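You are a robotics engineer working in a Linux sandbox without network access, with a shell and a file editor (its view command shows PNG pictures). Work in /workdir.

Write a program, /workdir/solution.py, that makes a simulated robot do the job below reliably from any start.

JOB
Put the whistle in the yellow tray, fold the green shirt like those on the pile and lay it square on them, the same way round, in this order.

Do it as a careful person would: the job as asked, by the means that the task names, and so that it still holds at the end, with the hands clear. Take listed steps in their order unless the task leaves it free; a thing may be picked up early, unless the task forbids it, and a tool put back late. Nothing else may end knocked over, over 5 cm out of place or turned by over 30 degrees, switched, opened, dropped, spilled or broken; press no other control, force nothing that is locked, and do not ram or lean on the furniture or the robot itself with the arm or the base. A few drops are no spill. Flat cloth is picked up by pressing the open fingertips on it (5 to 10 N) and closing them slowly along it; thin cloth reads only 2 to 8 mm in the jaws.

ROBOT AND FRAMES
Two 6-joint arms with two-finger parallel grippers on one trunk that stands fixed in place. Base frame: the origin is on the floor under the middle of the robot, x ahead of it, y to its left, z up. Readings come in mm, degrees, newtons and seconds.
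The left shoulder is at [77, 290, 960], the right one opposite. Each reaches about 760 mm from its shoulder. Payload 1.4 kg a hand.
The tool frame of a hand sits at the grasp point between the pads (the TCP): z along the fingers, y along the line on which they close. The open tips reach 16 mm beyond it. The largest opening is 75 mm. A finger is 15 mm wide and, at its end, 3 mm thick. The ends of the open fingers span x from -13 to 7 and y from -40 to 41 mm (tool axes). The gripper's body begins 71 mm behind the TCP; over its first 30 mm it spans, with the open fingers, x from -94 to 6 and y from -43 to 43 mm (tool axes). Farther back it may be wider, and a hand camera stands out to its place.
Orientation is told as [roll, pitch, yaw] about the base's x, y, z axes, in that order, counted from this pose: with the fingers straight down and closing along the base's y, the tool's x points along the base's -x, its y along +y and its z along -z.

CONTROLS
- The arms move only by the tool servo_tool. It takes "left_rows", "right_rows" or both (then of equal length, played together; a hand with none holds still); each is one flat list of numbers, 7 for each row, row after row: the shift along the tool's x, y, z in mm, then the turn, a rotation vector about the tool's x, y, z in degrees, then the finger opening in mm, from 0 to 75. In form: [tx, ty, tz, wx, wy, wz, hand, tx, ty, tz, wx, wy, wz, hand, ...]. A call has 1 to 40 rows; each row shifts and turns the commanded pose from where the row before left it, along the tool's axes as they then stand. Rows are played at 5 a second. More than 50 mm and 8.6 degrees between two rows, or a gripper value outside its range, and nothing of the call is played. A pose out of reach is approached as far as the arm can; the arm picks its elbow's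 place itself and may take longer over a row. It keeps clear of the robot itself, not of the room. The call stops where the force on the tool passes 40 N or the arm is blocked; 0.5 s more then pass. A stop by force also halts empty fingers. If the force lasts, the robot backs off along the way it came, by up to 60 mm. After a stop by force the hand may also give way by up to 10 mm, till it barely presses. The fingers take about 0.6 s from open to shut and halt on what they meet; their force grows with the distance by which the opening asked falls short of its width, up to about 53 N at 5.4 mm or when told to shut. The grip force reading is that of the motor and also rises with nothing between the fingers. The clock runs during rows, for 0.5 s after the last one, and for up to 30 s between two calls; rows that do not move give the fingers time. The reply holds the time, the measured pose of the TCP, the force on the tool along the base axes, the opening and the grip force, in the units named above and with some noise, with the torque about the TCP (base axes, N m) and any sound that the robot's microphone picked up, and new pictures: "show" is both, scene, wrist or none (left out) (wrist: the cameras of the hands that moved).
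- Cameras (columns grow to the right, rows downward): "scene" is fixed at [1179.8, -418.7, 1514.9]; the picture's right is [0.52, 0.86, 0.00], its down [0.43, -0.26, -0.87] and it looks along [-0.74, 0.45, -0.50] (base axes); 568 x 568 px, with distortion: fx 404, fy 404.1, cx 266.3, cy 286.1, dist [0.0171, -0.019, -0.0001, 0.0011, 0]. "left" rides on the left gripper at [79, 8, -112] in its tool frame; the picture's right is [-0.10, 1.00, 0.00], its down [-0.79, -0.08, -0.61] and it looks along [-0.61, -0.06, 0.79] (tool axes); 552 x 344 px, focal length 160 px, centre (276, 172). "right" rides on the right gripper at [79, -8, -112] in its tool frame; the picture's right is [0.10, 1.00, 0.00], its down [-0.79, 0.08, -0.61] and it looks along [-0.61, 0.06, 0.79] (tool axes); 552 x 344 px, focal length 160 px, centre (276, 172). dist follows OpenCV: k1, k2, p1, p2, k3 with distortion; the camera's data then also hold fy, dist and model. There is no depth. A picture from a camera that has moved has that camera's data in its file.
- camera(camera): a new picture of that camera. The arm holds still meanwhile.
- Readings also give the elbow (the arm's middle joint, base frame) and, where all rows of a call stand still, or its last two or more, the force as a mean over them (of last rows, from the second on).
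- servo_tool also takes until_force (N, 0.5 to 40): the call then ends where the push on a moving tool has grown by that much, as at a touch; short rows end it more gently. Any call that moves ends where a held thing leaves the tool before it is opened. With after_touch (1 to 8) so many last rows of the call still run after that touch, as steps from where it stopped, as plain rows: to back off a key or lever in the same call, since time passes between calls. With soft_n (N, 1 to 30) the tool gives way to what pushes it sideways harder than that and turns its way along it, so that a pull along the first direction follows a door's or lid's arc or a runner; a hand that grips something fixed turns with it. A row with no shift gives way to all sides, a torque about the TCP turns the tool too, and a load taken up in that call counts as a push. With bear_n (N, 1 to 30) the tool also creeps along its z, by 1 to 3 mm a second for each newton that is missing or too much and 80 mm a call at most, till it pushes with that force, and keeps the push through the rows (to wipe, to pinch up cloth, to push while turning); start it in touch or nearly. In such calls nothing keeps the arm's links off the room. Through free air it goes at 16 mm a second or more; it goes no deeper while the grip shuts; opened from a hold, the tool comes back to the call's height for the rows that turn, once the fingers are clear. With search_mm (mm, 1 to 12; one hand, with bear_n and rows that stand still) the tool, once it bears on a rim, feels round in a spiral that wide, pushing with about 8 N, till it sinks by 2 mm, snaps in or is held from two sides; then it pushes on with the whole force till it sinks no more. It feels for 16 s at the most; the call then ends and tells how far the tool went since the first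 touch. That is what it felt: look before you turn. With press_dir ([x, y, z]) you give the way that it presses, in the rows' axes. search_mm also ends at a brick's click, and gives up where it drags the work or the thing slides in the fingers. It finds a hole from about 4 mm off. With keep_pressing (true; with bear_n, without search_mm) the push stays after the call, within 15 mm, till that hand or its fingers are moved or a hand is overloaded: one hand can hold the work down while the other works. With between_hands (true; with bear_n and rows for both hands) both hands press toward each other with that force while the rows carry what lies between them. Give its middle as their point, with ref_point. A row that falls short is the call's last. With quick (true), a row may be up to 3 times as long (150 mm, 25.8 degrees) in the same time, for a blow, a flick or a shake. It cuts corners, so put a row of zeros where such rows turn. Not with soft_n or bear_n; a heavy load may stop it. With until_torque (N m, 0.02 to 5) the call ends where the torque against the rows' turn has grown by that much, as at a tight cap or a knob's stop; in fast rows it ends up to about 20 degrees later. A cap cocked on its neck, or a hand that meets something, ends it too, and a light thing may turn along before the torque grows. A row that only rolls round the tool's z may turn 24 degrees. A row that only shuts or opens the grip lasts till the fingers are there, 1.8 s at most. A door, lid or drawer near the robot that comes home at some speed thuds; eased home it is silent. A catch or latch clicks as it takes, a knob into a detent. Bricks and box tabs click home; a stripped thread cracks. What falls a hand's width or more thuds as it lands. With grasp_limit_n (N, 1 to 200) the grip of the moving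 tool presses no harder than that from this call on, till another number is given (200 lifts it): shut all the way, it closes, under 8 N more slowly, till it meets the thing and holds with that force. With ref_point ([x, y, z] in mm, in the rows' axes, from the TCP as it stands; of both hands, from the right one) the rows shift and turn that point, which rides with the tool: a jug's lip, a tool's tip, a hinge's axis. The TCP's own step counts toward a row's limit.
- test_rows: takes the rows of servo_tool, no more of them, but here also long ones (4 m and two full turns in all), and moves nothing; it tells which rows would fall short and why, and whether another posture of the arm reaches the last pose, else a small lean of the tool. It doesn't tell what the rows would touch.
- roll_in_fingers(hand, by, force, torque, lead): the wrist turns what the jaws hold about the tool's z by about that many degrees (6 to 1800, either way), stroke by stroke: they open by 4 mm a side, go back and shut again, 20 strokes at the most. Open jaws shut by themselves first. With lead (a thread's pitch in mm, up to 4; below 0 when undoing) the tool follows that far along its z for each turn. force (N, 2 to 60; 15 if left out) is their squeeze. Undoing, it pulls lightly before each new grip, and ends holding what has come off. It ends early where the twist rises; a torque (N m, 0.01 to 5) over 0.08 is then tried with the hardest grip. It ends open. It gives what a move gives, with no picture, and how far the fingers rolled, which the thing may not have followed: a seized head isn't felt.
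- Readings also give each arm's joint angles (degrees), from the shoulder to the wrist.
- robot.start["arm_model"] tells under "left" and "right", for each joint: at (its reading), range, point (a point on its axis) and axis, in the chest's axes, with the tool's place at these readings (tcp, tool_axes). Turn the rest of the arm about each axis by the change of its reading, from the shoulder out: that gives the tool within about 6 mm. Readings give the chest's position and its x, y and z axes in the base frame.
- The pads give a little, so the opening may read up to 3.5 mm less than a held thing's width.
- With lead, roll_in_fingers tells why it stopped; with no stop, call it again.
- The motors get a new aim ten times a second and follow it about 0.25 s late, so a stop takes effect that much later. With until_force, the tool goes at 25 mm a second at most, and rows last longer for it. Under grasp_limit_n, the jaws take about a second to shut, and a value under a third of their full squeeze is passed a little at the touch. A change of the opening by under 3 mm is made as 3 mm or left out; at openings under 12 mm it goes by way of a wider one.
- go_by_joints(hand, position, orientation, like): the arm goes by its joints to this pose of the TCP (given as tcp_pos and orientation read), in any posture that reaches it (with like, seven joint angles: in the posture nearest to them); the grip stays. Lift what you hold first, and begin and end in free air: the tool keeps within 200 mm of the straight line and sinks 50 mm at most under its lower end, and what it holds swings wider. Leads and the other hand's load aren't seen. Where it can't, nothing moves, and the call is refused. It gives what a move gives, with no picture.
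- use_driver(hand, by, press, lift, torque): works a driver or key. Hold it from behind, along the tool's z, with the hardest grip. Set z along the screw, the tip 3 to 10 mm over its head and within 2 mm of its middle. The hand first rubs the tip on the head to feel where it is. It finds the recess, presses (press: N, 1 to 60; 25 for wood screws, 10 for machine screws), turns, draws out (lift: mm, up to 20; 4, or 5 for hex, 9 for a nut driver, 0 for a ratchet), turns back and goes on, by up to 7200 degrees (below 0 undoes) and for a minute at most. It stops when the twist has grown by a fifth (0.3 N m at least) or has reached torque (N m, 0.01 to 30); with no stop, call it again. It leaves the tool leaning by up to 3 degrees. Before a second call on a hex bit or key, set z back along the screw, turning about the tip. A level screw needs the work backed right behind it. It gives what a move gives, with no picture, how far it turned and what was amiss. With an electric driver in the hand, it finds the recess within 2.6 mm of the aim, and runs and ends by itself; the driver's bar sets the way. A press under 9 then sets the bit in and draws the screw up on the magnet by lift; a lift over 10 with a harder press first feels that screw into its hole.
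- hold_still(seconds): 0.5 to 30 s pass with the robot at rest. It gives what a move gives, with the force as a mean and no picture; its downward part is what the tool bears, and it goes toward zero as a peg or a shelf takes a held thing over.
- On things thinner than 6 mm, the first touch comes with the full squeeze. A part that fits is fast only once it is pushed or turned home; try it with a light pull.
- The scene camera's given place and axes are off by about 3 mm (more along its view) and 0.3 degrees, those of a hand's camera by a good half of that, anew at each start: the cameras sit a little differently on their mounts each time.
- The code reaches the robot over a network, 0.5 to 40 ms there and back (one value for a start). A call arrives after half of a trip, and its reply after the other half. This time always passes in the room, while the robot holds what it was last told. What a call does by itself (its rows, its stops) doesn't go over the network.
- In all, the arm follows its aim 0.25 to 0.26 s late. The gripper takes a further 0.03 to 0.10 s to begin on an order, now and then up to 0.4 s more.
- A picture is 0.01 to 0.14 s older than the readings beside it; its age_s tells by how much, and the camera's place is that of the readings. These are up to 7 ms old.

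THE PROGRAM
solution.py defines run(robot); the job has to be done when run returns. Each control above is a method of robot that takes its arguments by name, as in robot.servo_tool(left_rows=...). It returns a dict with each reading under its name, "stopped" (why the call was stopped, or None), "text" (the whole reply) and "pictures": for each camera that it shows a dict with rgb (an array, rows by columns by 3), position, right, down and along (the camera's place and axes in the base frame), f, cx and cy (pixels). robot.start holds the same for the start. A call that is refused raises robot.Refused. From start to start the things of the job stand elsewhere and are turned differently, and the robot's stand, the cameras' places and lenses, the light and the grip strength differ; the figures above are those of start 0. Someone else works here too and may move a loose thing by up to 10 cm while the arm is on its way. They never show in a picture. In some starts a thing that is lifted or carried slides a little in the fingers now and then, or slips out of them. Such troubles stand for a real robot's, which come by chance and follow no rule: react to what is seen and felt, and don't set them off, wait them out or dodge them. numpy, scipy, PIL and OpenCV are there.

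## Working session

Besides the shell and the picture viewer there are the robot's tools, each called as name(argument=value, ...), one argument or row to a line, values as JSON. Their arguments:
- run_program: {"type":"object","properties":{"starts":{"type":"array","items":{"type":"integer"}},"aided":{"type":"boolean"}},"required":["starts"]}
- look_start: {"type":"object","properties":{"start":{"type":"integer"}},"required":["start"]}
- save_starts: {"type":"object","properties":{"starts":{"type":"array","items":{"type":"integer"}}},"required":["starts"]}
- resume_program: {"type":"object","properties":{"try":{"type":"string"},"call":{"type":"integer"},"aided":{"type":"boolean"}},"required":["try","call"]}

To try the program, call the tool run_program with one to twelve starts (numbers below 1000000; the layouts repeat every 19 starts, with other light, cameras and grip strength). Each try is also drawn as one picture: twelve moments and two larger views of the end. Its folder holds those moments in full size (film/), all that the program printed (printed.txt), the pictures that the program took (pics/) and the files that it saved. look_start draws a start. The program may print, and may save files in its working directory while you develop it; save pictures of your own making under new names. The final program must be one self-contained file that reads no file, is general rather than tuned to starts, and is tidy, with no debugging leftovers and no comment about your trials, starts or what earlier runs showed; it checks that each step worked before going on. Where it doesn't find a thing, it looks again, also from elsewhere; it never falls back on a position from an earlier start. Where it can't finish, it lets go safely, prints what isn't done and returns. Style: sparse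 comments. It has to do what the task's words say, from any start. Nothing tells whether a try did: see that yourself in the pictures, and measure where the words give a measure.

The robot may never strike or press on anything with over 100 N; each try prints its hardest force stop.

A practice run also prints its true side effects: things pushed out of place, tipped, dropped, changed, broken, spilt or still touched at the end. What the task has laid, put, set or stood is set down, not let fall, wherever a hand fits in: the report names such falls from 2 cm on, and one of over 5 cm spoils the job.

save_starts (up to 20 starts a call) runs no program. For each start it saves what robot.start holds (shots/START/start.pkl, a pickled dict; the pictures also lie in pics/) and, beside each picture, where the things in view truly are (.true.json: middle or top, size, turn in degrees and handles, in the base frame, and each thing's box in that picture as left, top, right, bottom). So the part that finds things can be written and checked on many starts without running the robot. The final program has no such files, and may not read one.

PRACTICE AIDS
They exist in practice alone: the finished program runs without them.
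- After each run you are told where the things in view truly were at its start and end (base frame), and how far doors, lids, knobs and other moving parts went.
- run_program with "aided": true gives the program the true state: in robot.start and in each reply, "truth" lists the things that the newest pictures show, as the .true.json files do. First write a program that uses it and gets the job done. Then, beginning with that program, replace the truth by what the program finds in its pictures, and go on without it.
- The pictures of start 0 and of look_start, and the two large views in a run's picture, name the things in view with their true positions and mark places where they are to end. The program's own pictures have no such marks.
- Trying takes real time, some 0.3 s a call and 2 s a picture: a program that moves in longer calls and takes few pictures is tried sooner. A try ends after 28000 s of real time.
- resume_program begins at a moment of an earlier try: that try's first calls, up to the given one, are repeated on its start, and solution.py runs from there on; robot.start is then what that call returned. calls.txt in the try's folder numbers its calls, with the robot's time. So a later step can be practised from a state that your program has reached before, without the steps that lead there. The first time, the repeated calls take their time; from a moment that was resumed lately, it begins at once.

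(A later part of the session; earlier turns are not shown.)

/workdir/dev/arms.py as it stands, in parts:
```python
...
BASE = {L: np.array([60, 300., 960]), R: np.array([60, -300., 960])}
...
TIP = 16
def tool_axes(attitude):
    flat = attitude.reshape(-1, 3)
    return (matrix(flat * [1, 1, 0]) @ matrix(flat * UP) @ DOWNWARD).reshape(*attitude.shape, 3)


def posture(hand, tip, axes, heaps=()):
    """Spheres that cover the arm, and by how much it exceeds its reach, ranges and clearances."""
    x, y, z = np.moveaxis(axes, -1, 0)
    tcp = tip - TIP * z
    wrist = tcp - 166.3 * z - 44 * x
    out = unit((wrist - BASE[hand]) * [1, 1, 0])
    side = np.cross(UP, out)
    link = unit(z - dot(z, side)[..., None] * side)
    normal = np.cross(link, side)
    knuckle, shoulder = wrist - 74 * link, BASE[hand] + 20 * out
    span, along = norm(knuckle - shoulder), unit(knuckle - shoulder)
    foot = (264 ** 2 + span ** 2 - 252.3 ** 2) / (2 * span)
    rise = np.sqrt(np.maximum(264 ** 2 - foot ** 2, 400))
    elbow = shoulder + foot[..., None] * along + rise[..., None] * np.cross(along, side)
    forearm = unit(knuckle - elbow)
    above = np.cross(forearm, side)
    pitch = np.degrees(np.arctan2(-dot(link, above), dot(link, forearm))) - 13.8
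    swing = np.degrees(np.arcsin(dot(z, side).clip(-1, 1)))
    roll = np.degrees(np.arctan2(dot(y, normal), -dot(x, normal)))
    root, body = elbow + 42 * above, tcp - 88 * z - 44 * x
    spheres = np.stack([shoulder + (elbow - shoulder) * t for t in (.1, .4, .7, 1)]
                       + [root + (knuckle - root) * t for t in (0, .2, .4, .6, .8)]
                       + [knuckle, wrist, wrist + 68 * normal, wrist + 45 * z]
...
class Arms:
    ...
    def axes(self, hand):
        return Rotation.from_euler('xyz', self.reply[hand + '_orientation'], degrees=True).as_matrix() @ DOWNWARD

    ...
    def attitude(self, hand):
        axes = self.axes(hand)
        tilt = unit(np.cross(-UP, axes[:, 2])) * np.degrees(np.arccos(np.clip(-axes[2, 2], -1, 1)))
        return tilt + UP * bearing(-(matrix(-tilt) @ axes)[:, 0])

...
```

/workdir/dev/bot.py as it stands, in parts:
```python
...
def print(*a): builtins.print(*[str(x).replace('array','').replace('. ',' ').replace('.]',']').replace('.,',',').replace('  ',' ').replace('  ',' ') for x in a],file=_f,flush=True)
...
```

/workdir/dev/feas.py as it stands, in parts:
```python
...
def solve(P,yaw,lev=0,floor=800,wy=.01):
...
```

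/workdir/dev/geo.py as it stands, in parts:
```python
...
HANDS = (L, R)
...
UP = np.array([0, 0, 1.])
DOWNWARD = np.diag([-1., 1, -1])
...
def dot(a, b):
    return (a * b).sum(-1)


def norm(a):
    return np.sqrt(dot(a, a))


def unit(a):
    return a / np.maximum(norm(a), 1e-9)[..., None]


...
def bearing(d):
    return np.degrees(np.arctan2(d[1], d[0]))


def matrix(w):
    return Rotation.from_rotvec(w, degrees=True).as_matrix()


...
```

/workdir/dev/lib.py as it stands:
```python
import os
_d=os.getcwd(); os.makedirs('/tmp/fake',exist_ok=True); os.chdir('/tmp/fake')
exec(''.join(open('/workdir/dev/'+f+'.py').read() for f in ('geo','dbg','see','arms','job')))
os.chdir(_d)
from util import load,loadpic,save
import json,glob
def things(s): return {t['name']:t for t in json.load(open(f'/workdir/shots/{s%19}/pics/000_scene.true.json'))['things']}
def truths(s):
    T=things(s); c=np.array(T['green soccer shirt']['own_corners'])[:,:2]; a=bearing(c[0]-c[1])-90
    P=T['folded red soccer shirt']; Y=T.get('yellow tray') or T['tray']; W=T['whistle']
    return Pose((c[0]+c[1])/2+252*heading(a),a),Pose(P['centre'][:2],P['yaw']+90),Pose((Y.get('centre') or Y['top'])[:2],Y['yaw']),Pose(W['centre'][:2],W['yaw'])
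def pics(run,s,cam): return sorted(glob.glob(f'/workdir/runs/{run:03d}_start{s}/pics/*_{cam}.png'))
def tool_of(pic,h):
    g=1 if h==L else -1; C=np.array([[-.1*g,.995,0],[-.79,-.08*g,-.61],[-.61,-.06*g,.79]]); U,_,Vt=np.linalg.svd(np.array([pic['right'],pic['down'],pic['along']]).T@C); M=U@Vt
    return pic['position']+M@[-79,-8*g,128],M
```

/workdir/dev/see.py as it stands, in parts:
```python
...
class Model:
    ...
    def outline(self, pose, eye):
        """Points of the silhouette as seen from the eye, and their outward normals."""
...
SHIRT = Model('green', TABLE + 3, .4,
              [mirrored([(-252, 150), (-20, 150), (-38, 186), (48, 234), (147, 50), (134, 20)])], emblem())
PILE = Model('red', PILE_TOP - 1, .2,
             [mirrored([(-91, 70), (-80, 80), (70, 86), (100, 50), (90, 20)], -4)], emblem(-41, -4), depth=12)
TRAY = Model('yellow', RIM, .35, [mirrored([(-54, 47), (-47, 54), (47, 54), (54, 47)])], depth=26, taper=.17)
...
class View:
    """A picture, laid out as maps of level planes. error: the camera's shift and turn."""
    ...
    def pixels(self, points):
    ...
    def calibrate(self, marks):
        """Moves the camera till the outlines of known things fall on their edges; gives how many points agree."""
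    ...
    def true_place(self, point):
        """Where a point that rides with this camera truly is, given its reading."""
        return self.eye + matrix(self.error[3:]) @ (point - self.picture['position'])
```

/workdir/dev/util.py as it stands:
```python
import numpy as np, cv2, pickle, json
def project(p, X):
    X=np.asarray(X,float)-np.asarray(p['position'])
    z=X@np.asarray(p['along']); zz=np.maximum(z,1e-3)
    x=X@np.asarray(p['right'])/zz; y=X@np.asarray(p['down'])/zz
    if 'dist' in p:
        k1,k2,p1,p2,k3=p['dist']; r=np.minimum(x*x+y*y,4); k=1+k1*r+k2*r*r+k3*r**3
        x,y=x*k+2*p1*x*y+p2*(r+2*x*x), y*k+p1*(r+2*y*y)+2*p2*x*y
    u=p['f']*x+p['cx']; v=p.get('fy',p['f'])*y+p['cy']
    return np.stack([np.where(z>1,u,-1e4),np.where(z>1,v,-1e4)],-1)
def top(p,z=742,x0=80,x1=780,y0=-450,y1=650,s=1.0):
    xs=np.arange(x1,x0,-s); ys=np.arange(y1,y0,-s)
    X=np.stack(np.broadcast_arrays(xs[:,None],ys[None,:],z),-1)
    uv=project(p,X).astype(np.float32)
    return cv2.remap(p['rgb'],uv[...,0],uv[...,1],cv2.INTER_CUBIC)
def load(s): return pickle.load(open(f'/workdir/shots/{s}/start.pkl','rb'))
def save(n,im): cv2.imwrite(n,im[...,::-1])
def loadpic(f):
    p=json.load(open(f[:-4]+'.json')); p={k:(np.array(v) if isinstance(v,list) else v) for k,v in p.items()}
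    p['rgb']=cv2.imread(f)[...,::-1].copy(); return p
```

```bash
cd /workdir/dev; cat > /tmp/d.py <<'E'
exec(open('lib.py').read())
import pickle
def fk(model,h,q):
    m=model[h]; P=np.array(m['point'],float); A=np.array(m['axis'],float); tcp=np.array(m['tcp']); T=np.array(m['tool_axes']).T
    for i in range(7):
        Rm=matrix(A[i]*(q[i]-m['at'][i])); c=P[i].copy()
        P[i+1:]=(P[i+1:]-c)@Rm.T+c; A[i+1:]=A[i+1:]@Rm.T; tcp=Rm@(tcp-c)+c; T=Rm@T
    return P+[0,0,960],A,tcp+[0,0,960],T
D={}
for s in [28,23,22,30,26,36]:
    sh,p,t,w=truths(s); true={SHIRT:sh,PILE:p,TRAY:t}
    out,model=pickle.load(open(f'/workdir/runs/014_start{s}/poses.pkl','rb'))
    for h,r,pic in out:
        A=Arms.__new__(Arms); A.reply=r; v=View(pic); n=v.calibrate(true); n=v.calibrate(true); tip=A.tip(h); e=v.true_place(tip)-tip
        P,Ax,tcp,T=fk(model,h,r[h+'_joint angles']); k=[0,1,3,4,5,6]
        J=np.vstack([np.cross(Ax[k],tip-P[k]).T*np.pi/180,Ax[k].T])
        D.setdefault((s,h),[]).append((n,np.r_[e,v.error[3:]],J,tip,A.attitude(h),tcp-r[h+'_tcp_pos']))
pickle.dump(D,open('/tmp/D.pkl','wb'))
for (s,h),d in D.items():
    if s in (28,22,26):
      print(s,h)
      for n,e,J,tip,att,f in d: print('  ',n,tip,att,'e',e[:3],np.round(e[3:],1).tolist(),'q',np.round(np.linalg.solve(J,e),1).tolist(),f)
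E
python - < /tmp/d.py
```

```text
28 left
   160 [359. 218. 966.] [ 0. -0. 30.] e [ 6.  5. -1.] [3.4, 3.5, -0.1] q [0.5, 5.2, -6.2, 5.1, 2.7, 0.4] [-0. -0. -0.]
   132 [399. 405. 899.] [ -0.   0. -88.] e [ 1.  1. -8.] [0.4, 5.0, 0.7] q [0.5, 5.4, -5.2, 4.6, 1.3, 1.2] [-0.  0.  0.]
   150 [384. 290. 900.] [-10.  12.  27.] e [ 4.  1. -0.] [2.1, 4.6, -0.8] q [1.2, 5.6, -7.7, 6.3, 2.4, 0.9] [ 0. -0. -0.]
   202 [331. 223. 946.] [-0.  1.  0.] e [7. 8. 0.] [3.2, 3.8, 0.1] q [-0.5, 5.6, -6.1, 5.1, 2.2, -0.3] [ 0. -0. -0.]
   138 [295.  20. 949.] [-35.  -0.  -0.] e [14.  5. -6.] [5.2, 3.5, 0.7] q [-0.8, 6.4, -8.2, 8.0, 2.3, -1.2] [ 0. -0. -0.]
   201 [ 331.  270. 1002.] [ -1.  -4. -45.] e [ 4.  9. -1.] [2.7, 3.6, 0.5] q [-0.8, 4.5, -4.3, 3.8, 1.9, -0.4] [-0.  0. -0.]
   136 [420. 212. 934.] [  0.  -0. -90.] e [ 7. 13. -0.] [2.9, 3.0, 0.6] q [-1.4, 4.7, -6.2, 5.3, 1.7, -0.8] [-0.  0. -0.]
   160 [357. 219. 962.] [ 0.  0. 30.] e [ 5.  4. -1.] [3.4, 3.4, -0.2] q [0.6, 4.9, -5.7, 4.8, 2.8, 0.5] [ 0. -0. -0.]
28 right
   209 [ 271.  -85. 1014.] [  0. -12.  90.] e [ 21. -27.   0.] [-6.1, 7.6, 1.2] q [-7.7, 6.2, -7.5, 9.2, -3.9, -8.6] [-0.  0.  0.]
   134 [401. 146. 898.] [ 23. -12.  88.] e [  8. -35. -27.] [-6.8, 6.3, 1.1] q [-3.5, 6.3, -8.5, 11.7, -3.0, -3.7] [-0. -0.  0.]
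   133 [297. 230. 900.] [ 27. -17.  50.] e [ 12. -31. -25.] [-7.9, 3.6, 0.6] q [-2.8, 4.6, -6.1, 10.0, -1.9, -2.8] [-0.  0. -0.]
   126 [402. 141. 932.] [ 18.  -4. -62.] e [  2. -24. -18.] [-6.4, 5.8, 0.4] q [-2.1, 8.7, -14.6, 15.0, -0.2, -2.6] [ 0. -0.  0.]
   144 [189. -46. 948.] [  0. -30.  29.] e [ 22. -39.  -5.] [-8.0, 4.3, 1.3] q [-7.6, -0.2, 0.7, 3.6, -3.4, -9.7] [-0.  0.  0.]
   114 [ 483. -148.  921.] [  0. -15.   0.] e [ -6. -15. -16.] [-1.5, 8.4, 1.1] q [-2.2, 7.2, -8.7, 9.7, -2.2, -2.9] [ 0. -0.  0.]
   219 [ 326.  -98. 1002.] [ 4. -6. 44.] e [  3. -23.  -4.] [-3.5, 6.4, 1.0] q [-3.8, 4.6, -4.7, 7.2, -1.9, -4.6] [0. 0. 0.]
   108 [ 401. -251.  959.] [ 0.  0. 70.] e [ 3. -8. -1.] [-0.6, 7.3, 1.5] q [-1.9, 7.6, -9.7, 9.3, -1.2, -3.4] [-0. -0.  0.]
   205 [ 270.  -85. 1006.] [  0. -12.  90.] e [ 21. -28.   0.] [-6.3, 7.5, 1.4] q [-7.5, 6.0, -7.1, 9.0, -3.7, -8.7] [ 0. -0.  0.]
22 left
   173 [359. 210. 966.] [-0. -0. 30.] e [ 0. -3.  9.] [-0.6, -3.0, -2.6] q [0.7, -2.6, 0.8, -1.3, -0.0, -1.9] [ 0.  0. -0.]
   122 [399. 390. 900.] [  0.   0. -88.] e [3. 3. 6.] [-0.8, -3.3, -1.8] q [-1.1, -2.9, 2.3, -2.5, -1.2, -2.9] [ 0. -0.  0.]
   140 [386. 280. 900.] [-10.  12.  28.] e [6. 5. 2.] [-0.8, -3.0, -2.7] q [-0.5, -1.0, 0.2, -1.6, -0.2, -3.4] [ 0. -0.  0.]
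   195 [331. 209. 949.] [-0.  0.  0.] e [3. 0. 8.] [-1.5, -2.1, -1.9] q [-0.4, -1.8, 0.0, -0.6, -0.8, -2.3] [-0.  0. -0.]
   110 [352. -61. 949.] [-35.  -0.   0.] e [ 1. -2. 12.] [-1.2, -2.5, -1.5] q [0.3, -1.3, -0.7, -0.1, 0.0, -1.6] [ 0. -0.  0.]
   199 [ 330.  260. 1000.] [ -1.  -4. -45.] e [4. 4. 8.] [-1.8, -2.6, -2.0] q [-1.5, -2.1, 0.2, -1.0, -1.4, -3.4] [ 0.  0. -0.]
   109 [420. 201. 930.] [  0.  -0. -90.] e [16.  3.  6.] [-2.5, -0.6, -2.1] q [-2.2, 1.3, -3.8, 0.9, -2.2, -4.3] [ 1. -0.  0.]
   174 [360. 210. 966.] [-0.  0. 29.] e [ 1. -2.  9.] [-0.5, -2.8, -2.4] q [0.6, -2.4, 0.6, -1.2, 0.1, -1.9] [ 0. -0.  0.]
22 right
   205 [ 301. -150. 1011.] [  0. -12.  90.] e [ 10. -10.   1.] [-2.0, 5.0, 5.0] q [-4.0, 3.5, -4.5, 4.7, -3.3, -8.8] [-0. -0.  0.]
   137 [401. 131. 901.] [ 22. -11.  89.] e [ 11. -15.  -9.] [-3.0, 2.4, 4.7] q [-2.5, 4.2, -6.7, 6.9, -3.0, -6.6] [-0.  0.  1.]
   127 [299. 219. 901.] [ 25. -17.  49.] e [  5. -15. -14.] [-4.9, 0.5, 4.3] q [-1.1, 2.8, -3.6, 4.9, -1.3, -5.4] [-0.  0.  0.]
   153 [400. 128. 931.] [ 18.  -2. -63.] e [ 3. -9. -2.] [-2.2, 2.2, 4.3] q [-1.4, 6.4, -12.0, 9.9, -1.3, -5.7] [-0.  0.  0.]
   198 [231. -87. 950.] [ -0. -29.  29.] e [  9. -18.   0.] [-5.0, 4.4, 4.9] q [-4.8, 1.1, -1.7, 2.7, -3.9, -10.0] [-0.  0. -0.]
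   112 [ 482. -146.  922.] [ -0. -16.   1.] e [-4. -4. -5.] [-0.4, 2.7, 4.6] q [-0.6, 1.7, -1.8, 2.3, -1.8, -4.9] [-0. -0. -0.]
   219 [ 331. -100. 1000.] [ 5. -6. 45.] e [  3. -13.   0.] [-0.6, 3.5, 4.8] q [-2.5, 2.0, -2.6, 3.7, -2.6, -7.1] [ 0. -0.  0.]
   151 [ 399. -252.  960.] [-0.  0. 70.] e [ 9. -4.  6.] [1.4, 4.6, 5.1] q [-1.8, 5.5, -8.8, 7.4, -2.5, -6.9] [ 0. -0.  0.]
   202 [ 300. -149. 1009.] [  0. -12.  90.] e [ 10. -10.   2.] [-2.0, 5.0, 5.1] q [-4.1, 3.4, -4.3, 4.7, -3.3, -8.9] [ 0.  0. -0.]
26 left
   174 [360.  85. 966.] [-1. -1. 30.] e [ 3. 12. -2.] [0.7, 4.0, 1.0] q [-2.5, 3.1, -3.5, 4.2, -1.4, -1.5] [0. 0. 0.]
   126 [401. 269. 901.] [  0.   0. -88.] e [ -3.   6. -10.] [-1.9, 2.9, 1.5] q [-2.1, 2.0, -0.7, 1.1, -2.5, -0.6] [-0.  1. -0.]
   152 [384. 160. 900.] [-12.  15.  28.] e [ 7.  7. -1.] [-0.7, 4.6, 0.9] q [-1.9, 5.8, -7.4, 6.3, -1.3, -1.4] [-1. -0.  0.]
   214 [331.  87. 951.] [-0.  1.  1.] e [ 5. 12. -1.] [0.8, 4.0, 1.0] q [-2.8, 3.3, -3.7, 4.3, -1.5, -1.7] [ 0. -0.  0.]
   142 [ 343. -159.  946.] [-34.  -0.  -0.] e [12. 12. -9.] [3.0, 4.4, -0.1] q [-2.4, 5.9, -9.3, 9.2, -2.2, -1.8] [ 0.  0. -0.]
   209 [ 332.  138. 1001.] [ -4.  -5. -45.] e [ 5. 13. -5.] [0.3, 4.1, 1.1] q [-3.4, 3.2, -2.7, 3.2, -2.2, -2.1] [ 0.  0. -0.]
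   108 [420.  77. 929.] [ -1.  -2. -90.] e [12. 14. -7.] [0.5, 4.9, 0.6] q [-3.5, 6.1, -8.8, 6.9, -2.6, -2.8] [-0. -0. -0.]
   170 [359.  89. 965.] [-1. -1. 30.] e [ 3. 13. -2.] [0.7, 4.1, 1.0] q [-2.6, 3.2, -3.5, 4.3, -1.4, -1.6] [0. 0. 0.]
26 right
   212 [ 295. -248. 1011.] [  0. -12.  90.] e [ 8. -5.  4.] [-0.9, 5.3, 1.9] q [-3.4, 5.8, -6.1, 5.0, -2.4, -4.9] [-0. -0. -0.]
   131 [400.   7. 900.] [10. -0. 88.] e [  0. -11.  -3.] [-1.6, 2.9, 1.0] q [-1.3, 2.3, -3.4, 4.5, -1.1, -2.2] [-0. -0.  0.]
   141 [300.  97. 899.] [ 10. -10.  50.] e [  5. -14.  -4.] [-3.4, 2.8, 1.4] q [-1.7, 3.0, -4.5, 5.7, -1.4, -2.9] [ 0. -0.  1.]
   135 [401.  10. 932.] [ 10.   0. -74.] e [ 5. -8.  0.] [-1.8, 3.9, 1.2] q [-1.6, 5.2, -8.8, 8.2, -0.9, -2.8] [-0. -0. -0.]
   199 [ 223. -192.  949.] [  0. -30.  30.] e [  1. -14.  -2.] [-2.5, 3.2, 1.6] q [-4.6, 0.6, -0.5, 1.5, -2.9, -5.9] [ 0. -0. -0.]
   114 [ 482. -150.  922.] [ -0. -15.   1.] e [-4. -1. -2.] [-1.1, 2.7, 1.4] q [0.1, 2.5, -3.8, 4.1, -0.2, -1.3] [ 0. -0.  0.]
   193 [ 330.  -99. 1000.] [ 4. -6. 45.] e [  7. -11.   6.] [-1.5, 4.4, 1.7] q [-2.8, 4.7, -7.4, 7.0, -2.0, -4.3] [-0.  0.  0.]
   184 [ 400. -250.  961.] [-0. -0. 70.] e [ 4. -3.  4.] [0.5, 4.5, 1.3] q [-1.3, 5.1, -7.7, 6.8, -1.6, -2.6] [0. 0. 0.]
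   209 [ 295. -249. 1010.] [ -0. -12.  90.] e [ 8. -5.  3.] [-1.0, 5.2, 1.8] q [-3.3, 5.7, -5.9, 4.9, -2.3, -4.8] [-0.  0. -0.]
```

```bash
cd /workdir/dev; cat > /tmp/e.py <<'E'
exec(open('lib.py').read())
import pickle
D=pickle.load(open('/tmp/D.pkl','rb'))
W=np.array([2.5,2.5,2.5,.7,.7,.5])
def fit(d,idx,sig):
    A=np.vstack([d[i][2]/W[:,None] for i in idx]+[np.diag(1/sig)]); b=np.concatenate([d[i][1]/W for i in idx]+[np.zeros(6)])
    return np.linalg.lstsq(A,b,rcond=None)[0]
def rms(x): return np.sqrt((np.array(x)**2).mean(0)).round(1).tolist()
sig=np.array([1.5,2,2,3,2,2.5])
for h in HANDS:
    E=[x[1] for (s,k),d in D.items() if k==h for x in d[1:-1]]; print(h,'none',rms(E))
    res=[]
    for (s,k),d in D.items():
        if k!=h: continue
        for n,e,J,tip,att,f in d[1:-1]:
            M=matrix(UP*(bearing(tip-BASE[h])-bearing(d[0][3]-BASE[h]))); res.append(e-np.r_[M@d[0][1][:3],M@d[0][1][3:]])
    print(' rotated',rms(res))
    for name,idx in (('station',[0]),('station+1',[0,1]),('station+2',[0,2]),('all',range(8))):
        res=[];Q=[]
        for (s,k),d in D.items():
            if k!=h: continue
            q=fit(d,idx,sig); Q.append(q); res+=[x[1]-x[2]@q for x in d[1:-1]]
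        print(' ',name,rms(res),np.mean(res,0).round(1).tolist())
    print(np.round(Q,1).tolist())
E
python - < /tmp/e.py
```

```text
left none [7.9, 6.1, 5.5, 2.1, 2.8, 1.7]
 rotated [4.9, 3.7, 4.7, 1.0, 1.1, 0.6]
  station [5.1, 3.9, 3.9, 1.0, 1.2, 0.5] [3.0, 0.9, -2.0, -0.4, 0.9, 0.2]
  station+1 [5.1, 3.9, 3.3, 0.9, 0.9, 0.4] [3.2, 1.3, 0.9, 0.3, 0.5, -0.0]
  station+2 [4.4, 3.8, 3.3, 1.0, 1.1, 0.5] [1.2, 1.1, -1.0, -0.4, 0.7, 0.3]
  all [3.9, 3.4, 3.0, 0.8, 0.7, 0.4] [1.1, 0.2, -0.3, -0.1, 0.3, 0.0]
[[-0.1, 4.8, -5.4, 4.7, 2.1, 0.1], [0.2, -0.2, -0.7, -0.8, 1.0, 1.4], [-0.4, -1.5, 0.1, -1.0, -0.6, -2.6], [-1.2, 2.7, -3.4, 1.9, -1.3, -1.7], [-2.5, 3.2, -3.4, 3.8, -1.8, -1.5], [-1.7, 0.3, -0.7, -0.5, -2.5, 1.6]]
right none [8.3, 16.3, 9.7, 4.1, 3.8, 2.2]
 rotated [9.5, 11.6, 10.3, 1.2, 1.3, 0.8]
  station [10.2, 11.2, 8.8, 1.0, 1.1, 0.6] [-5.2, 4.8, 2.9, -0.2, 0.3, -0.3]
  station+1 [5.9, 7.7, 5.2, 0.8, 0.8, 0.4] [0.2, 1.4, 2.1, -0.1, 0.0, -0.1]
  station+2 [5.7, 7.5, 4.8, 0.9, 0.9, 0.4] [1.8, -0.2, 2.4, 0.2, 0.3, 0.0]
  all [5.5, 6.8, 4.3, 0.7, 0.9, 0.4] [1.6, -0.1, 0.5, -0.1, 0.3, -0.0]
[[-3.1, 4.4, -4.7, 7.8, -1.6, -4.0], [1.7, -2.2, 1.2, -3.3, -0.4, 1.6], [-1.8, 2.7, -3.7, 4.4, -2.1, -6.4], [0.2, 3.0, -4.5, 4.5, 3.4, -2.3], [-1.5, 2.7, -3.8, 4.4, -1.3, -2.8], [-1.4, 4.0, -5.3, 5.8, 1.0, -1.6]]
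```

```bash
cd /workdir/dev; cat >> /tmp/e.py <<'E'
print()
for (s,k),d in D.items():
    if k==R:
        sg=np.array([3,6,8,8,3,4.]); q=fit(d,range(8),sg); print(s,k,np.round(q,1).tolist(),*[(x[1]-x[2]@q)[:3] for x in d[:-1]],[x[0] for x in d[:-1]])
for (s,k),d in D.items():
    if k==R and s in (23,30,36): print(s,*[x[1] for x in d[:-1]])
E
python - < /tmp/e.py | tail -9
```

```text
28 right [-3.1, 4.7, -5.3, 8.2, -1.7, -4.0] [18. -8.  1.] [-3. -3. -1.] [-6. -1.  4.] [-2.  5.  6.] [ 15. -19.  -5.] [ 3. 12. -3.] [ 4. -1. -1.] [13. 10.  2.] [209, 134, 133, 126, 144, 114, 219, 108]
23 right [1.8, -2.3, 1.4, -3.4, -0.4, 1.6] [-2. -2.  6.] [-3.  1. -5.] [ -9.   6. -12.] [ 4. -6. -4.] [-7.  0. 11.] [-1. -7. -1.] [-1. -1.  3.] [-6. -4.  2.] [177, 129, 128, 107, 205, 113, 187, 202]
22 right [-1.8, 2.9, -4.0, 4.6, -2.2, -6.4] [ 6. -5. -2.] [ 3. -3.  0.] [-6. -0. -3.] [3. 4. 6.] [  6. -11.  -4.] [-1. 10. -1.] [ 1. -4. -1.] [8. 3. 6.] [205, 137, 127, 153, 198, 112, 219, 151]
30 right [0.2, 3.3, -5.0, 4.9, 3.4, -2.3] [ 8. -4. -2.] [0. 1. 1.] [-4.  4. -0.] [-1.  4.  4.] [  9. -11.   0.] [-2.  5. -0.] [-0. -4. -4.] [6. 7. 3.] [193, 124, 112, 118, 204, 105, 226, 118]
26 right [-1.5, 2.9, -4.1, 4.6, -1.3, -2.8] [ 9. -1. -2.] [-2. -1.  2.] [-1. -3.  1.] [5. 1. 3.] [  3.  -8. -10.] [-2. 10.  2.] [ 6. -4.  4.] [5. 4. 3.] [212, 131, 141, 135, 199, 114, 193, 184]
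36 right [-1.4, 4.3, -5.8, 6.2, 1.0, -1.6] [ 9.  3. -4.] [ 3.  1. -1.] [-2. -3.  2.] [2. 2. 5.] [ 13. -16.  -7.] [0. 8. 3.] [ 1. -5. -2.] [ 5. 13.  6.] [184, 135, 137, 122, 157, 107, 217, 141]
23 [ 1. 12. 12.  3. -4.  1.] [-7. 21.  7.  4. -3.  0.] [-18.  26.   2.   4.  -2.  -0.] [ 2. 11. 10.  3. -3. -0.] [-5. 15. 16.  4. -3.  1.] [ 4. 12. 10.  2. -5.  1.] [-2. 15.  9.  4. -4.  0.] [ 0. 10.  7.  2. -6.  0.]
30 [ 17. -11.   5.  -5.   1.   2.] [ 6. -9. -8. -5. -1.  1.] [  4.  -5. -11.  -6.  -2.  -1.] [  1.  -5. -10.  -6.  -1.   1.] [ 18. -16.   8.  -5.  -0.   2.] [-0. -7. -3. -4.  1.  1.] [  6. -14.  -0.  -4.  -0.   2.] [10. -3.  9. -5.  3.  3.]
36 [13. -6.  6. -5.  4.  0.] [  9. -17. -13.  -4.   3.  -0.] [  9. -19. -11.  -5.   1.  -1.] [  6. -14.  -8.  -5.   3.  -1.] [ 19. -23.   4.  -5.   2.   0.] [ 1. -8. -3. -3.  3. -0.] [  6. -17.   0.  -3.   3.   0.] [ 6.  1.  8. -3.  5.  0.]
```

```bash
cd /workdir/dev; cat > /tmp/f.py <<'E'
exec(open('lib.py').read())
import pickle
D=pickle.load(open('/tmp/D.pkl','rb'))
W=np.array([2.5,2.5,2.5,.7,.7,.5])
def rms(x): return np.sqrt((np.array(x)**2).mean(0)).round(1).tolist()
T=np.vstack([np.eye(3),np.zeros((3,3))])
for (s,h),d in D.items():
    m=pickle.load(open(f'/workdir/runs/014_start{s}/poses.pkl','rb'))[1][h]; k=[0,1,3,4,5,6]; A0=np.array(m['axis'])[k]; J0=np.cross(A0,np.array(m['tcp'])-np.array(m['point'])[k]).T*np.pi/180
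    sig=np.array([3,3,3,4,3,3,30,30,30.])
    A=np.vstack([np.c_[x[2],T]/W[:,None] for x in d[:-1]]+[np.diag(1/sig)]); b=np.concatenate([x[1]/W for x in d[:-1]]+[np.zeros(9)])
    q=np.linalg.lstsq(A,b,rcond=None)[0]
    print(s,h,np.round(q[:6],1).tolist(),'t',q[6:],'at start',J0@q[:6]+q[6:],'res',rms([x[1]-np.c_[x[2],T]@q for x in d]),np.array(m['tcp']))
E
python - < /tmp/f.py
```

```text
28 left [-0.1, 1.3, -1.1, 4.3, 2.1, 0.2] t [18. -3. -1.] at start [7. 6. 0.] res [1.0, 2.3, 2.5, 0.6, 0.4, 0.4] [315. 241.  61.]
28 right [0.3, 2.0, 1.4, 5.3, -1.2, -0.5] t [ 31. -10.  12.] at start [  7. -26.  -0.] res [5.1, 2.3, 3.0, 0.6, 1.1, 0.5] [268. -56.  -8.]
23 left [-0.3, -0.0, 1.1, -2.7, 1.0, 0.9] t [-2. -3.  9.] at start [ 6. -5.  3.] res [4.1, 2.2, 2.1, 0.6, 0.9, 0.5] [269.  46.  -7.]
23 right [0.4, 1.2, -1.2, -5.1, -0.8, 0.2] t [-22.  -4.  10.] at start [4. 4. 5.] res [2.9, 2.4, 2.1, 0.4, 0.5, 0.3] [ 346. -255.   -7.]
22 left [-0.6, -0.3, -0.6, -1.5, -0.8, -2.7] t [-5.  1.  4.] at start [ 2. -0.  7.] res [4.3, 2.7, 1.7, 0.6, 0.7, 0.4] [296. 155.  66.]
22 right [0.1, 1.2, 0.2, 2.6, -1.9, -4.4] t [17. -6.  8.] at start [10.  1.  4.] res [3.2, 2.3, 3.0, 0.5, 0.9, 0.4] [ 278. -435.   45.]
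30 left [-0.8, 1.3, -0.1, 0.1, -1.4, -1.3] t [9. 2. 6.] at start [9. 3. 1.] res [2.1, 1.9, 2.5, 0.8, 0.4, 0.3] [339. 203.  -8.]
30 right [1.8, 0.9, 0.1, 2.7, 3.8, -0.7] t [17. -2.  7.] at start [7. 3. 4.] res [3.6, 2.8, 2.4, 0.7, 1.0, 0.5] [ 365. -468.  -10.]
26 left [-0.9, -0.0, 2.1, 1.8, -1.8, 0.1] t [20.  3.  2.] at start [ 5. 12. -4.] res [2.9, 1.8, 1.8, 0.6, 0.6, 0.3] [316. 110.  -8.]
26 right [0.5, 1.0, 1.6, 1.5, -1.1, -0.8] t [17. -6. 14.] at start [ 5. -2.  5.] res [3.1, 1.8, 2.3, 0.3, 0.8, 0.3] [ 349. -251.   39.]
36 left [-0.8, 1.4, -1.8, -0.5, -2.7, 2.5] t [-2.  8.  1.] at start [ 7. -0.  1.] res [2.2, 2.6, 3.4, 0.8, 0.6, 0.3] [335. 209.  24.]
36 right [0.9, 1.7, 0.0, 3.8, 1.3, 0.7] t [23. -4. 10.] at start [10.  7.  3.] res [2.5, 4.9, 3.0, 0.7, 0.9, 0.4] [ 345. -502.  -12.]
```

```bash
cd /workdir/dev; python - <<'E'
s=open('arms.py').read()
a=s.index("def posture("); b=s.index("    forearm = unit(")
s=s[:a]+'''def skeleton(base, tip, axes):
    """The places of shoulder, elbow, knuckle and wrist, their common axis, and the wrist's own axis."""
    x, _, z = np.moveaxis(axes, -1, 0)
    wrist = tip - (TIP + 166.3) * z - 44 * x
    out = unit((wrist - base) * [1, 1, 0])
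    side = np.cross(UP, out)
    link = unit(z - dot(z, side)[..., None] * side)
    knuckle, shoulder = wrist - 74 * link, base + 20 * out
    span, along = norm(knuckle - shoulder), unit(knuckle - shoulder)
    foot = (264 ** 2 + span ** 2 - 252.3 ** 2) / (2 * span)
    rise = np.sqrt(np.maximum(264 ** 2 - foot ** 2, 400))
    elbow = shoulder + foot[..., None] * along + rise[..., None] * np.cross(along, side)
    return shoulder, elbow, knuckle, wrist, side, np.cross(link, side)


def sensitivity(hand, tip, axes):
    """Shift and turn of the fingertips for a degree of each joint and a millimetre of the arm's base."""
    *points, side, normal = skeleton(BASE[hand], tip, axes)
    pivots, hinges = np.array([BASE[hand], *points, points[-1]]), np.array([UP, side, side, side, normal, axes[:, 2]])
    return np.block([[np.radians(np.cross(hinges, tip - pivots)).T, np.eye(3)], [hinges.T, np.zeros((3, 3))]])


def posture(base, tip, axes, heaps=()):
    """Spheres that cover the arm, and by how much it exceeds its reach, ranges and clearances."""
    x, y, z = np.moveaxis(axes, -1, 0)
    shoulder, elbow, knuckle, wrist, side, normal = skeleton(base, tip, axes)
    tcp, span, link = tip - TIP * z, norm(knuckle - shoulder), unit(wrist - knuckle)
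'''+s[b:]
open('arms.py','w').write(s)
E
cat > /tmp/g.py <<'E'
exec(open('lib.py').read())
import pickle
D=pickle.load(open('/tmp/D.pkl','rb'))
def rms(x): return np.sqrt((np.array(x)**2).mean(0)).round(1).tolist()
S={k:[sensitivity(k[1],x[3]*1.,tool_axes(x[4])) for x in d] for k,d in D.items()}
W=np.array([2,2,2,.4,.4,.3]); rng=np.random.default_rng(0)
def solve(s,idx,nom,sq,st,c):
    rows,rhs=[],[]
    for i,h in enumerate(HANDS):
        blk=lambda M,C=None:np.c_[M*(i==0),M*(i==1),np.zeros((len(M),2)) if C is None else C]
        for j in idx[h]: rows.append(blk(S[s,h][j],np.eye(6,2))/W[:,None]); rhs.append((D[s,h][j][1]+np.r_[c,0,0,0,0])/W)
        rows.append(blk(sensitivity(h,BASE[h]+nom,DOWNWARD)[:3])/st); rhs.append(np.array([5,1,3])/st)
        rows.append(blk(np.eye(6,9)/sq[:,None])); rhs.append(np.zeros(6))
    rows.append(np.c_[np.zeros((2,18)),np.eye(2)/12]); rhs.append(np.zeros(2))
    return np.linalg.lstsq(np.vstack(rows),np.concatenate(rhs),rcond=None)[0]
for idx in ({L:[0],R:[0]},{L:[0],R:[0,1]},{L:[0],R:[0,2]},{L:[0,1],R:[0,2]},{L:[0,4],R:[0,2]},{L:range(8),R:range(8)}):
  for nom in ([300,0,-30],[380,0,-150]):
    res={L:[],R:[]};C=[]
    for s in [28,23,22,30,26,36]:
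        c=rng.normal(0,10,2); q=solve(s,idx,np.array(nom,float),np.array([.8,1,1,3,2,2]),3.,c); C.append(q[18:]-c)
        for i,h in enumerate(HANDS): res[h]+=[x[1]+np.r_[c-q[18:],0,0,0,0]-M@q[9*i:9*i+9] for x,M in zip(D[s,h][1:-1],S[s,h][1:-1])]
    print(idx,nom,'c',rms(C),'L',rms(res[L]),'R',rms(res[R]),np.mean(res[R],0).round(1)[:3].tolist())
pic=loadpic(pics(13,23,'scene')[1]); v=View(pic); im=np.ascontiguousarray(cv2.resize(pic['rgb'],None,fx=1.5,fy=1.5))
for k,q in zip((SHIRT,PILE,TRAY),truths(23)):
    for x in v.pixels(k.outline(q,v.eye)[0]): cv2.circle(im,(int(x[0]*1.5+.7),int(x[1]*1.5+.7)),1,(255,0,255),-1)
save('t.png',im); print({k:x for k,x in pic.items() if k!='rgb'})
E
python - < /tmp/g.py
```

```text
{'left': [0], 'right': [0]} [300, 0, -30] c [0.6, 1.6] L [4.7, 3.3, 3.9, 1.0, 0.9, 0.5] R [7.1, 3.8, 4.4, 0.9, 1.2, 0.7] [-4.7, -1.1, -2.4]
{'left': [0], 'right': [0]} [380, 0, -150] c [1.9, 1.6] L [4.8, 3.3, 3.9, 1.0, 0.9, 0.5] R [7.2, 3.9, 4.4, 0.9, 1.3, 0.7] [-4.8, -1.0, -2.5]
{'left': [0], 'right': [0, 1]} [300, 0, -30] c [1.2, 2.4] L [4.6, 3.6, 3.9, 1.0, 0.9, 0.5] R [4.6, 3.6, 3.1, 0.6, 1.1, 0.5] [-2.4, -0.0, 0.4]
{'left': [0], 'right': [0, 1]} [380, 0, -150] c [2.8, 2.3] L [5.0, 3.6, 3.9, 1.0, 0.9, 0.5] R [5.0, 3.5, 3.0, 0.6, 1.1, 0.5] [-2.7, -0.0, -0.0]
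{'left': [0], 'right': [0, 2]} [300, 0, -30] c [1.1, 1.5] L [4.6, 3.5, 3.9, 1.0, 0.9, 0.5] R [4.3, 3.8, 3.3, 0.7, 1.0, 0.4] [-1.1, -2.1, 0.8]
{'left': [0], 'right': [0, 2]} [380, 0, -150] c [3.2, 1.4] L [5.0, 3.4, 3.9, 1.0, 0.9, 0.5] R [4.5, 3.8, 3.2, 0.7, 1.0, 0.4] [-1.4, -2.2, 0.3]
{'left': [0, 1], 'right': [0, 2]} [300, 0, -30] c [2.1, 1.5] L [5.2, 3.3, 2.6, 0.8, 0.8, 0.4] R [4.3, 3.9, 3.3, 0.7, 1.0, 0.4] [-1.0, -2.2, 0.7]
{'left': [0, 1], 'right': [0, 2]} [380, 0, -150] c [3.1, 1.2] L [5.2, 3.3, 2.6, 0.8, 0.8, 0.4] R [4.6, 3.8, 3.2, 0.7, 1.0, 0.4] [-1.5, -2.2, 0.3]
{'left': [0, 4], 'right': [0, 2]} [300, 0, -30] c [1.1, 1.9] L [3.9, 3.6, 4.4, 1.2, 0.7, 0.4] R [4.3, 3.7, 3.3, 0.7, 1.0, 0.4] [-1.2, -2.0, 0.8]
{'left': [0, 4], 'right': [0, 2]} [380, 0, -150] c [2.8, 1.1] L [4.1, 3.4, 4.4, 1.1, 0.7, 0.4] R [4.6, 3.7, 3.2, 0.7, 1.0, 0.4] [-1.6, -2.0, 0.3]
{'left': range(0, 8), 'right': range(0, 8)} [300, 0, -30] c [1.8, 1.3] L [3.3, 2.4, 2.7, 0.7, 0.7, 0.4] R [3.3, 2.8, 2.9, 0.6, 0.8, 0.4] [-0.5, -0.3, -0.3]
{'left': range(0, 8), 'right': range(0, 8)} [380, 0, -150] c [3.0, 0.8] L [3.4, 2.5, 2.7, 0.7, 0.7, 0.4] R [3.2, 2.8, 2.9, 0.6, 0.8, 0.4] [-0.6, -0.3, -0.3]
{'position': array([1783.,  545., 1977.]), 'right': array([-0.,  1.,  0.]), 'down': array([ 1.,  0., -1.]), 'along': array([-1., -0., -1.]), 'f': 274.5, 'cx': 266.3, 'cy': 286.1, 'fy': 274.5, 'dist': array([ 0., -0., -0.,  0.,  0.]), 'model': 'radial', 'age_s': 0.047}
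```

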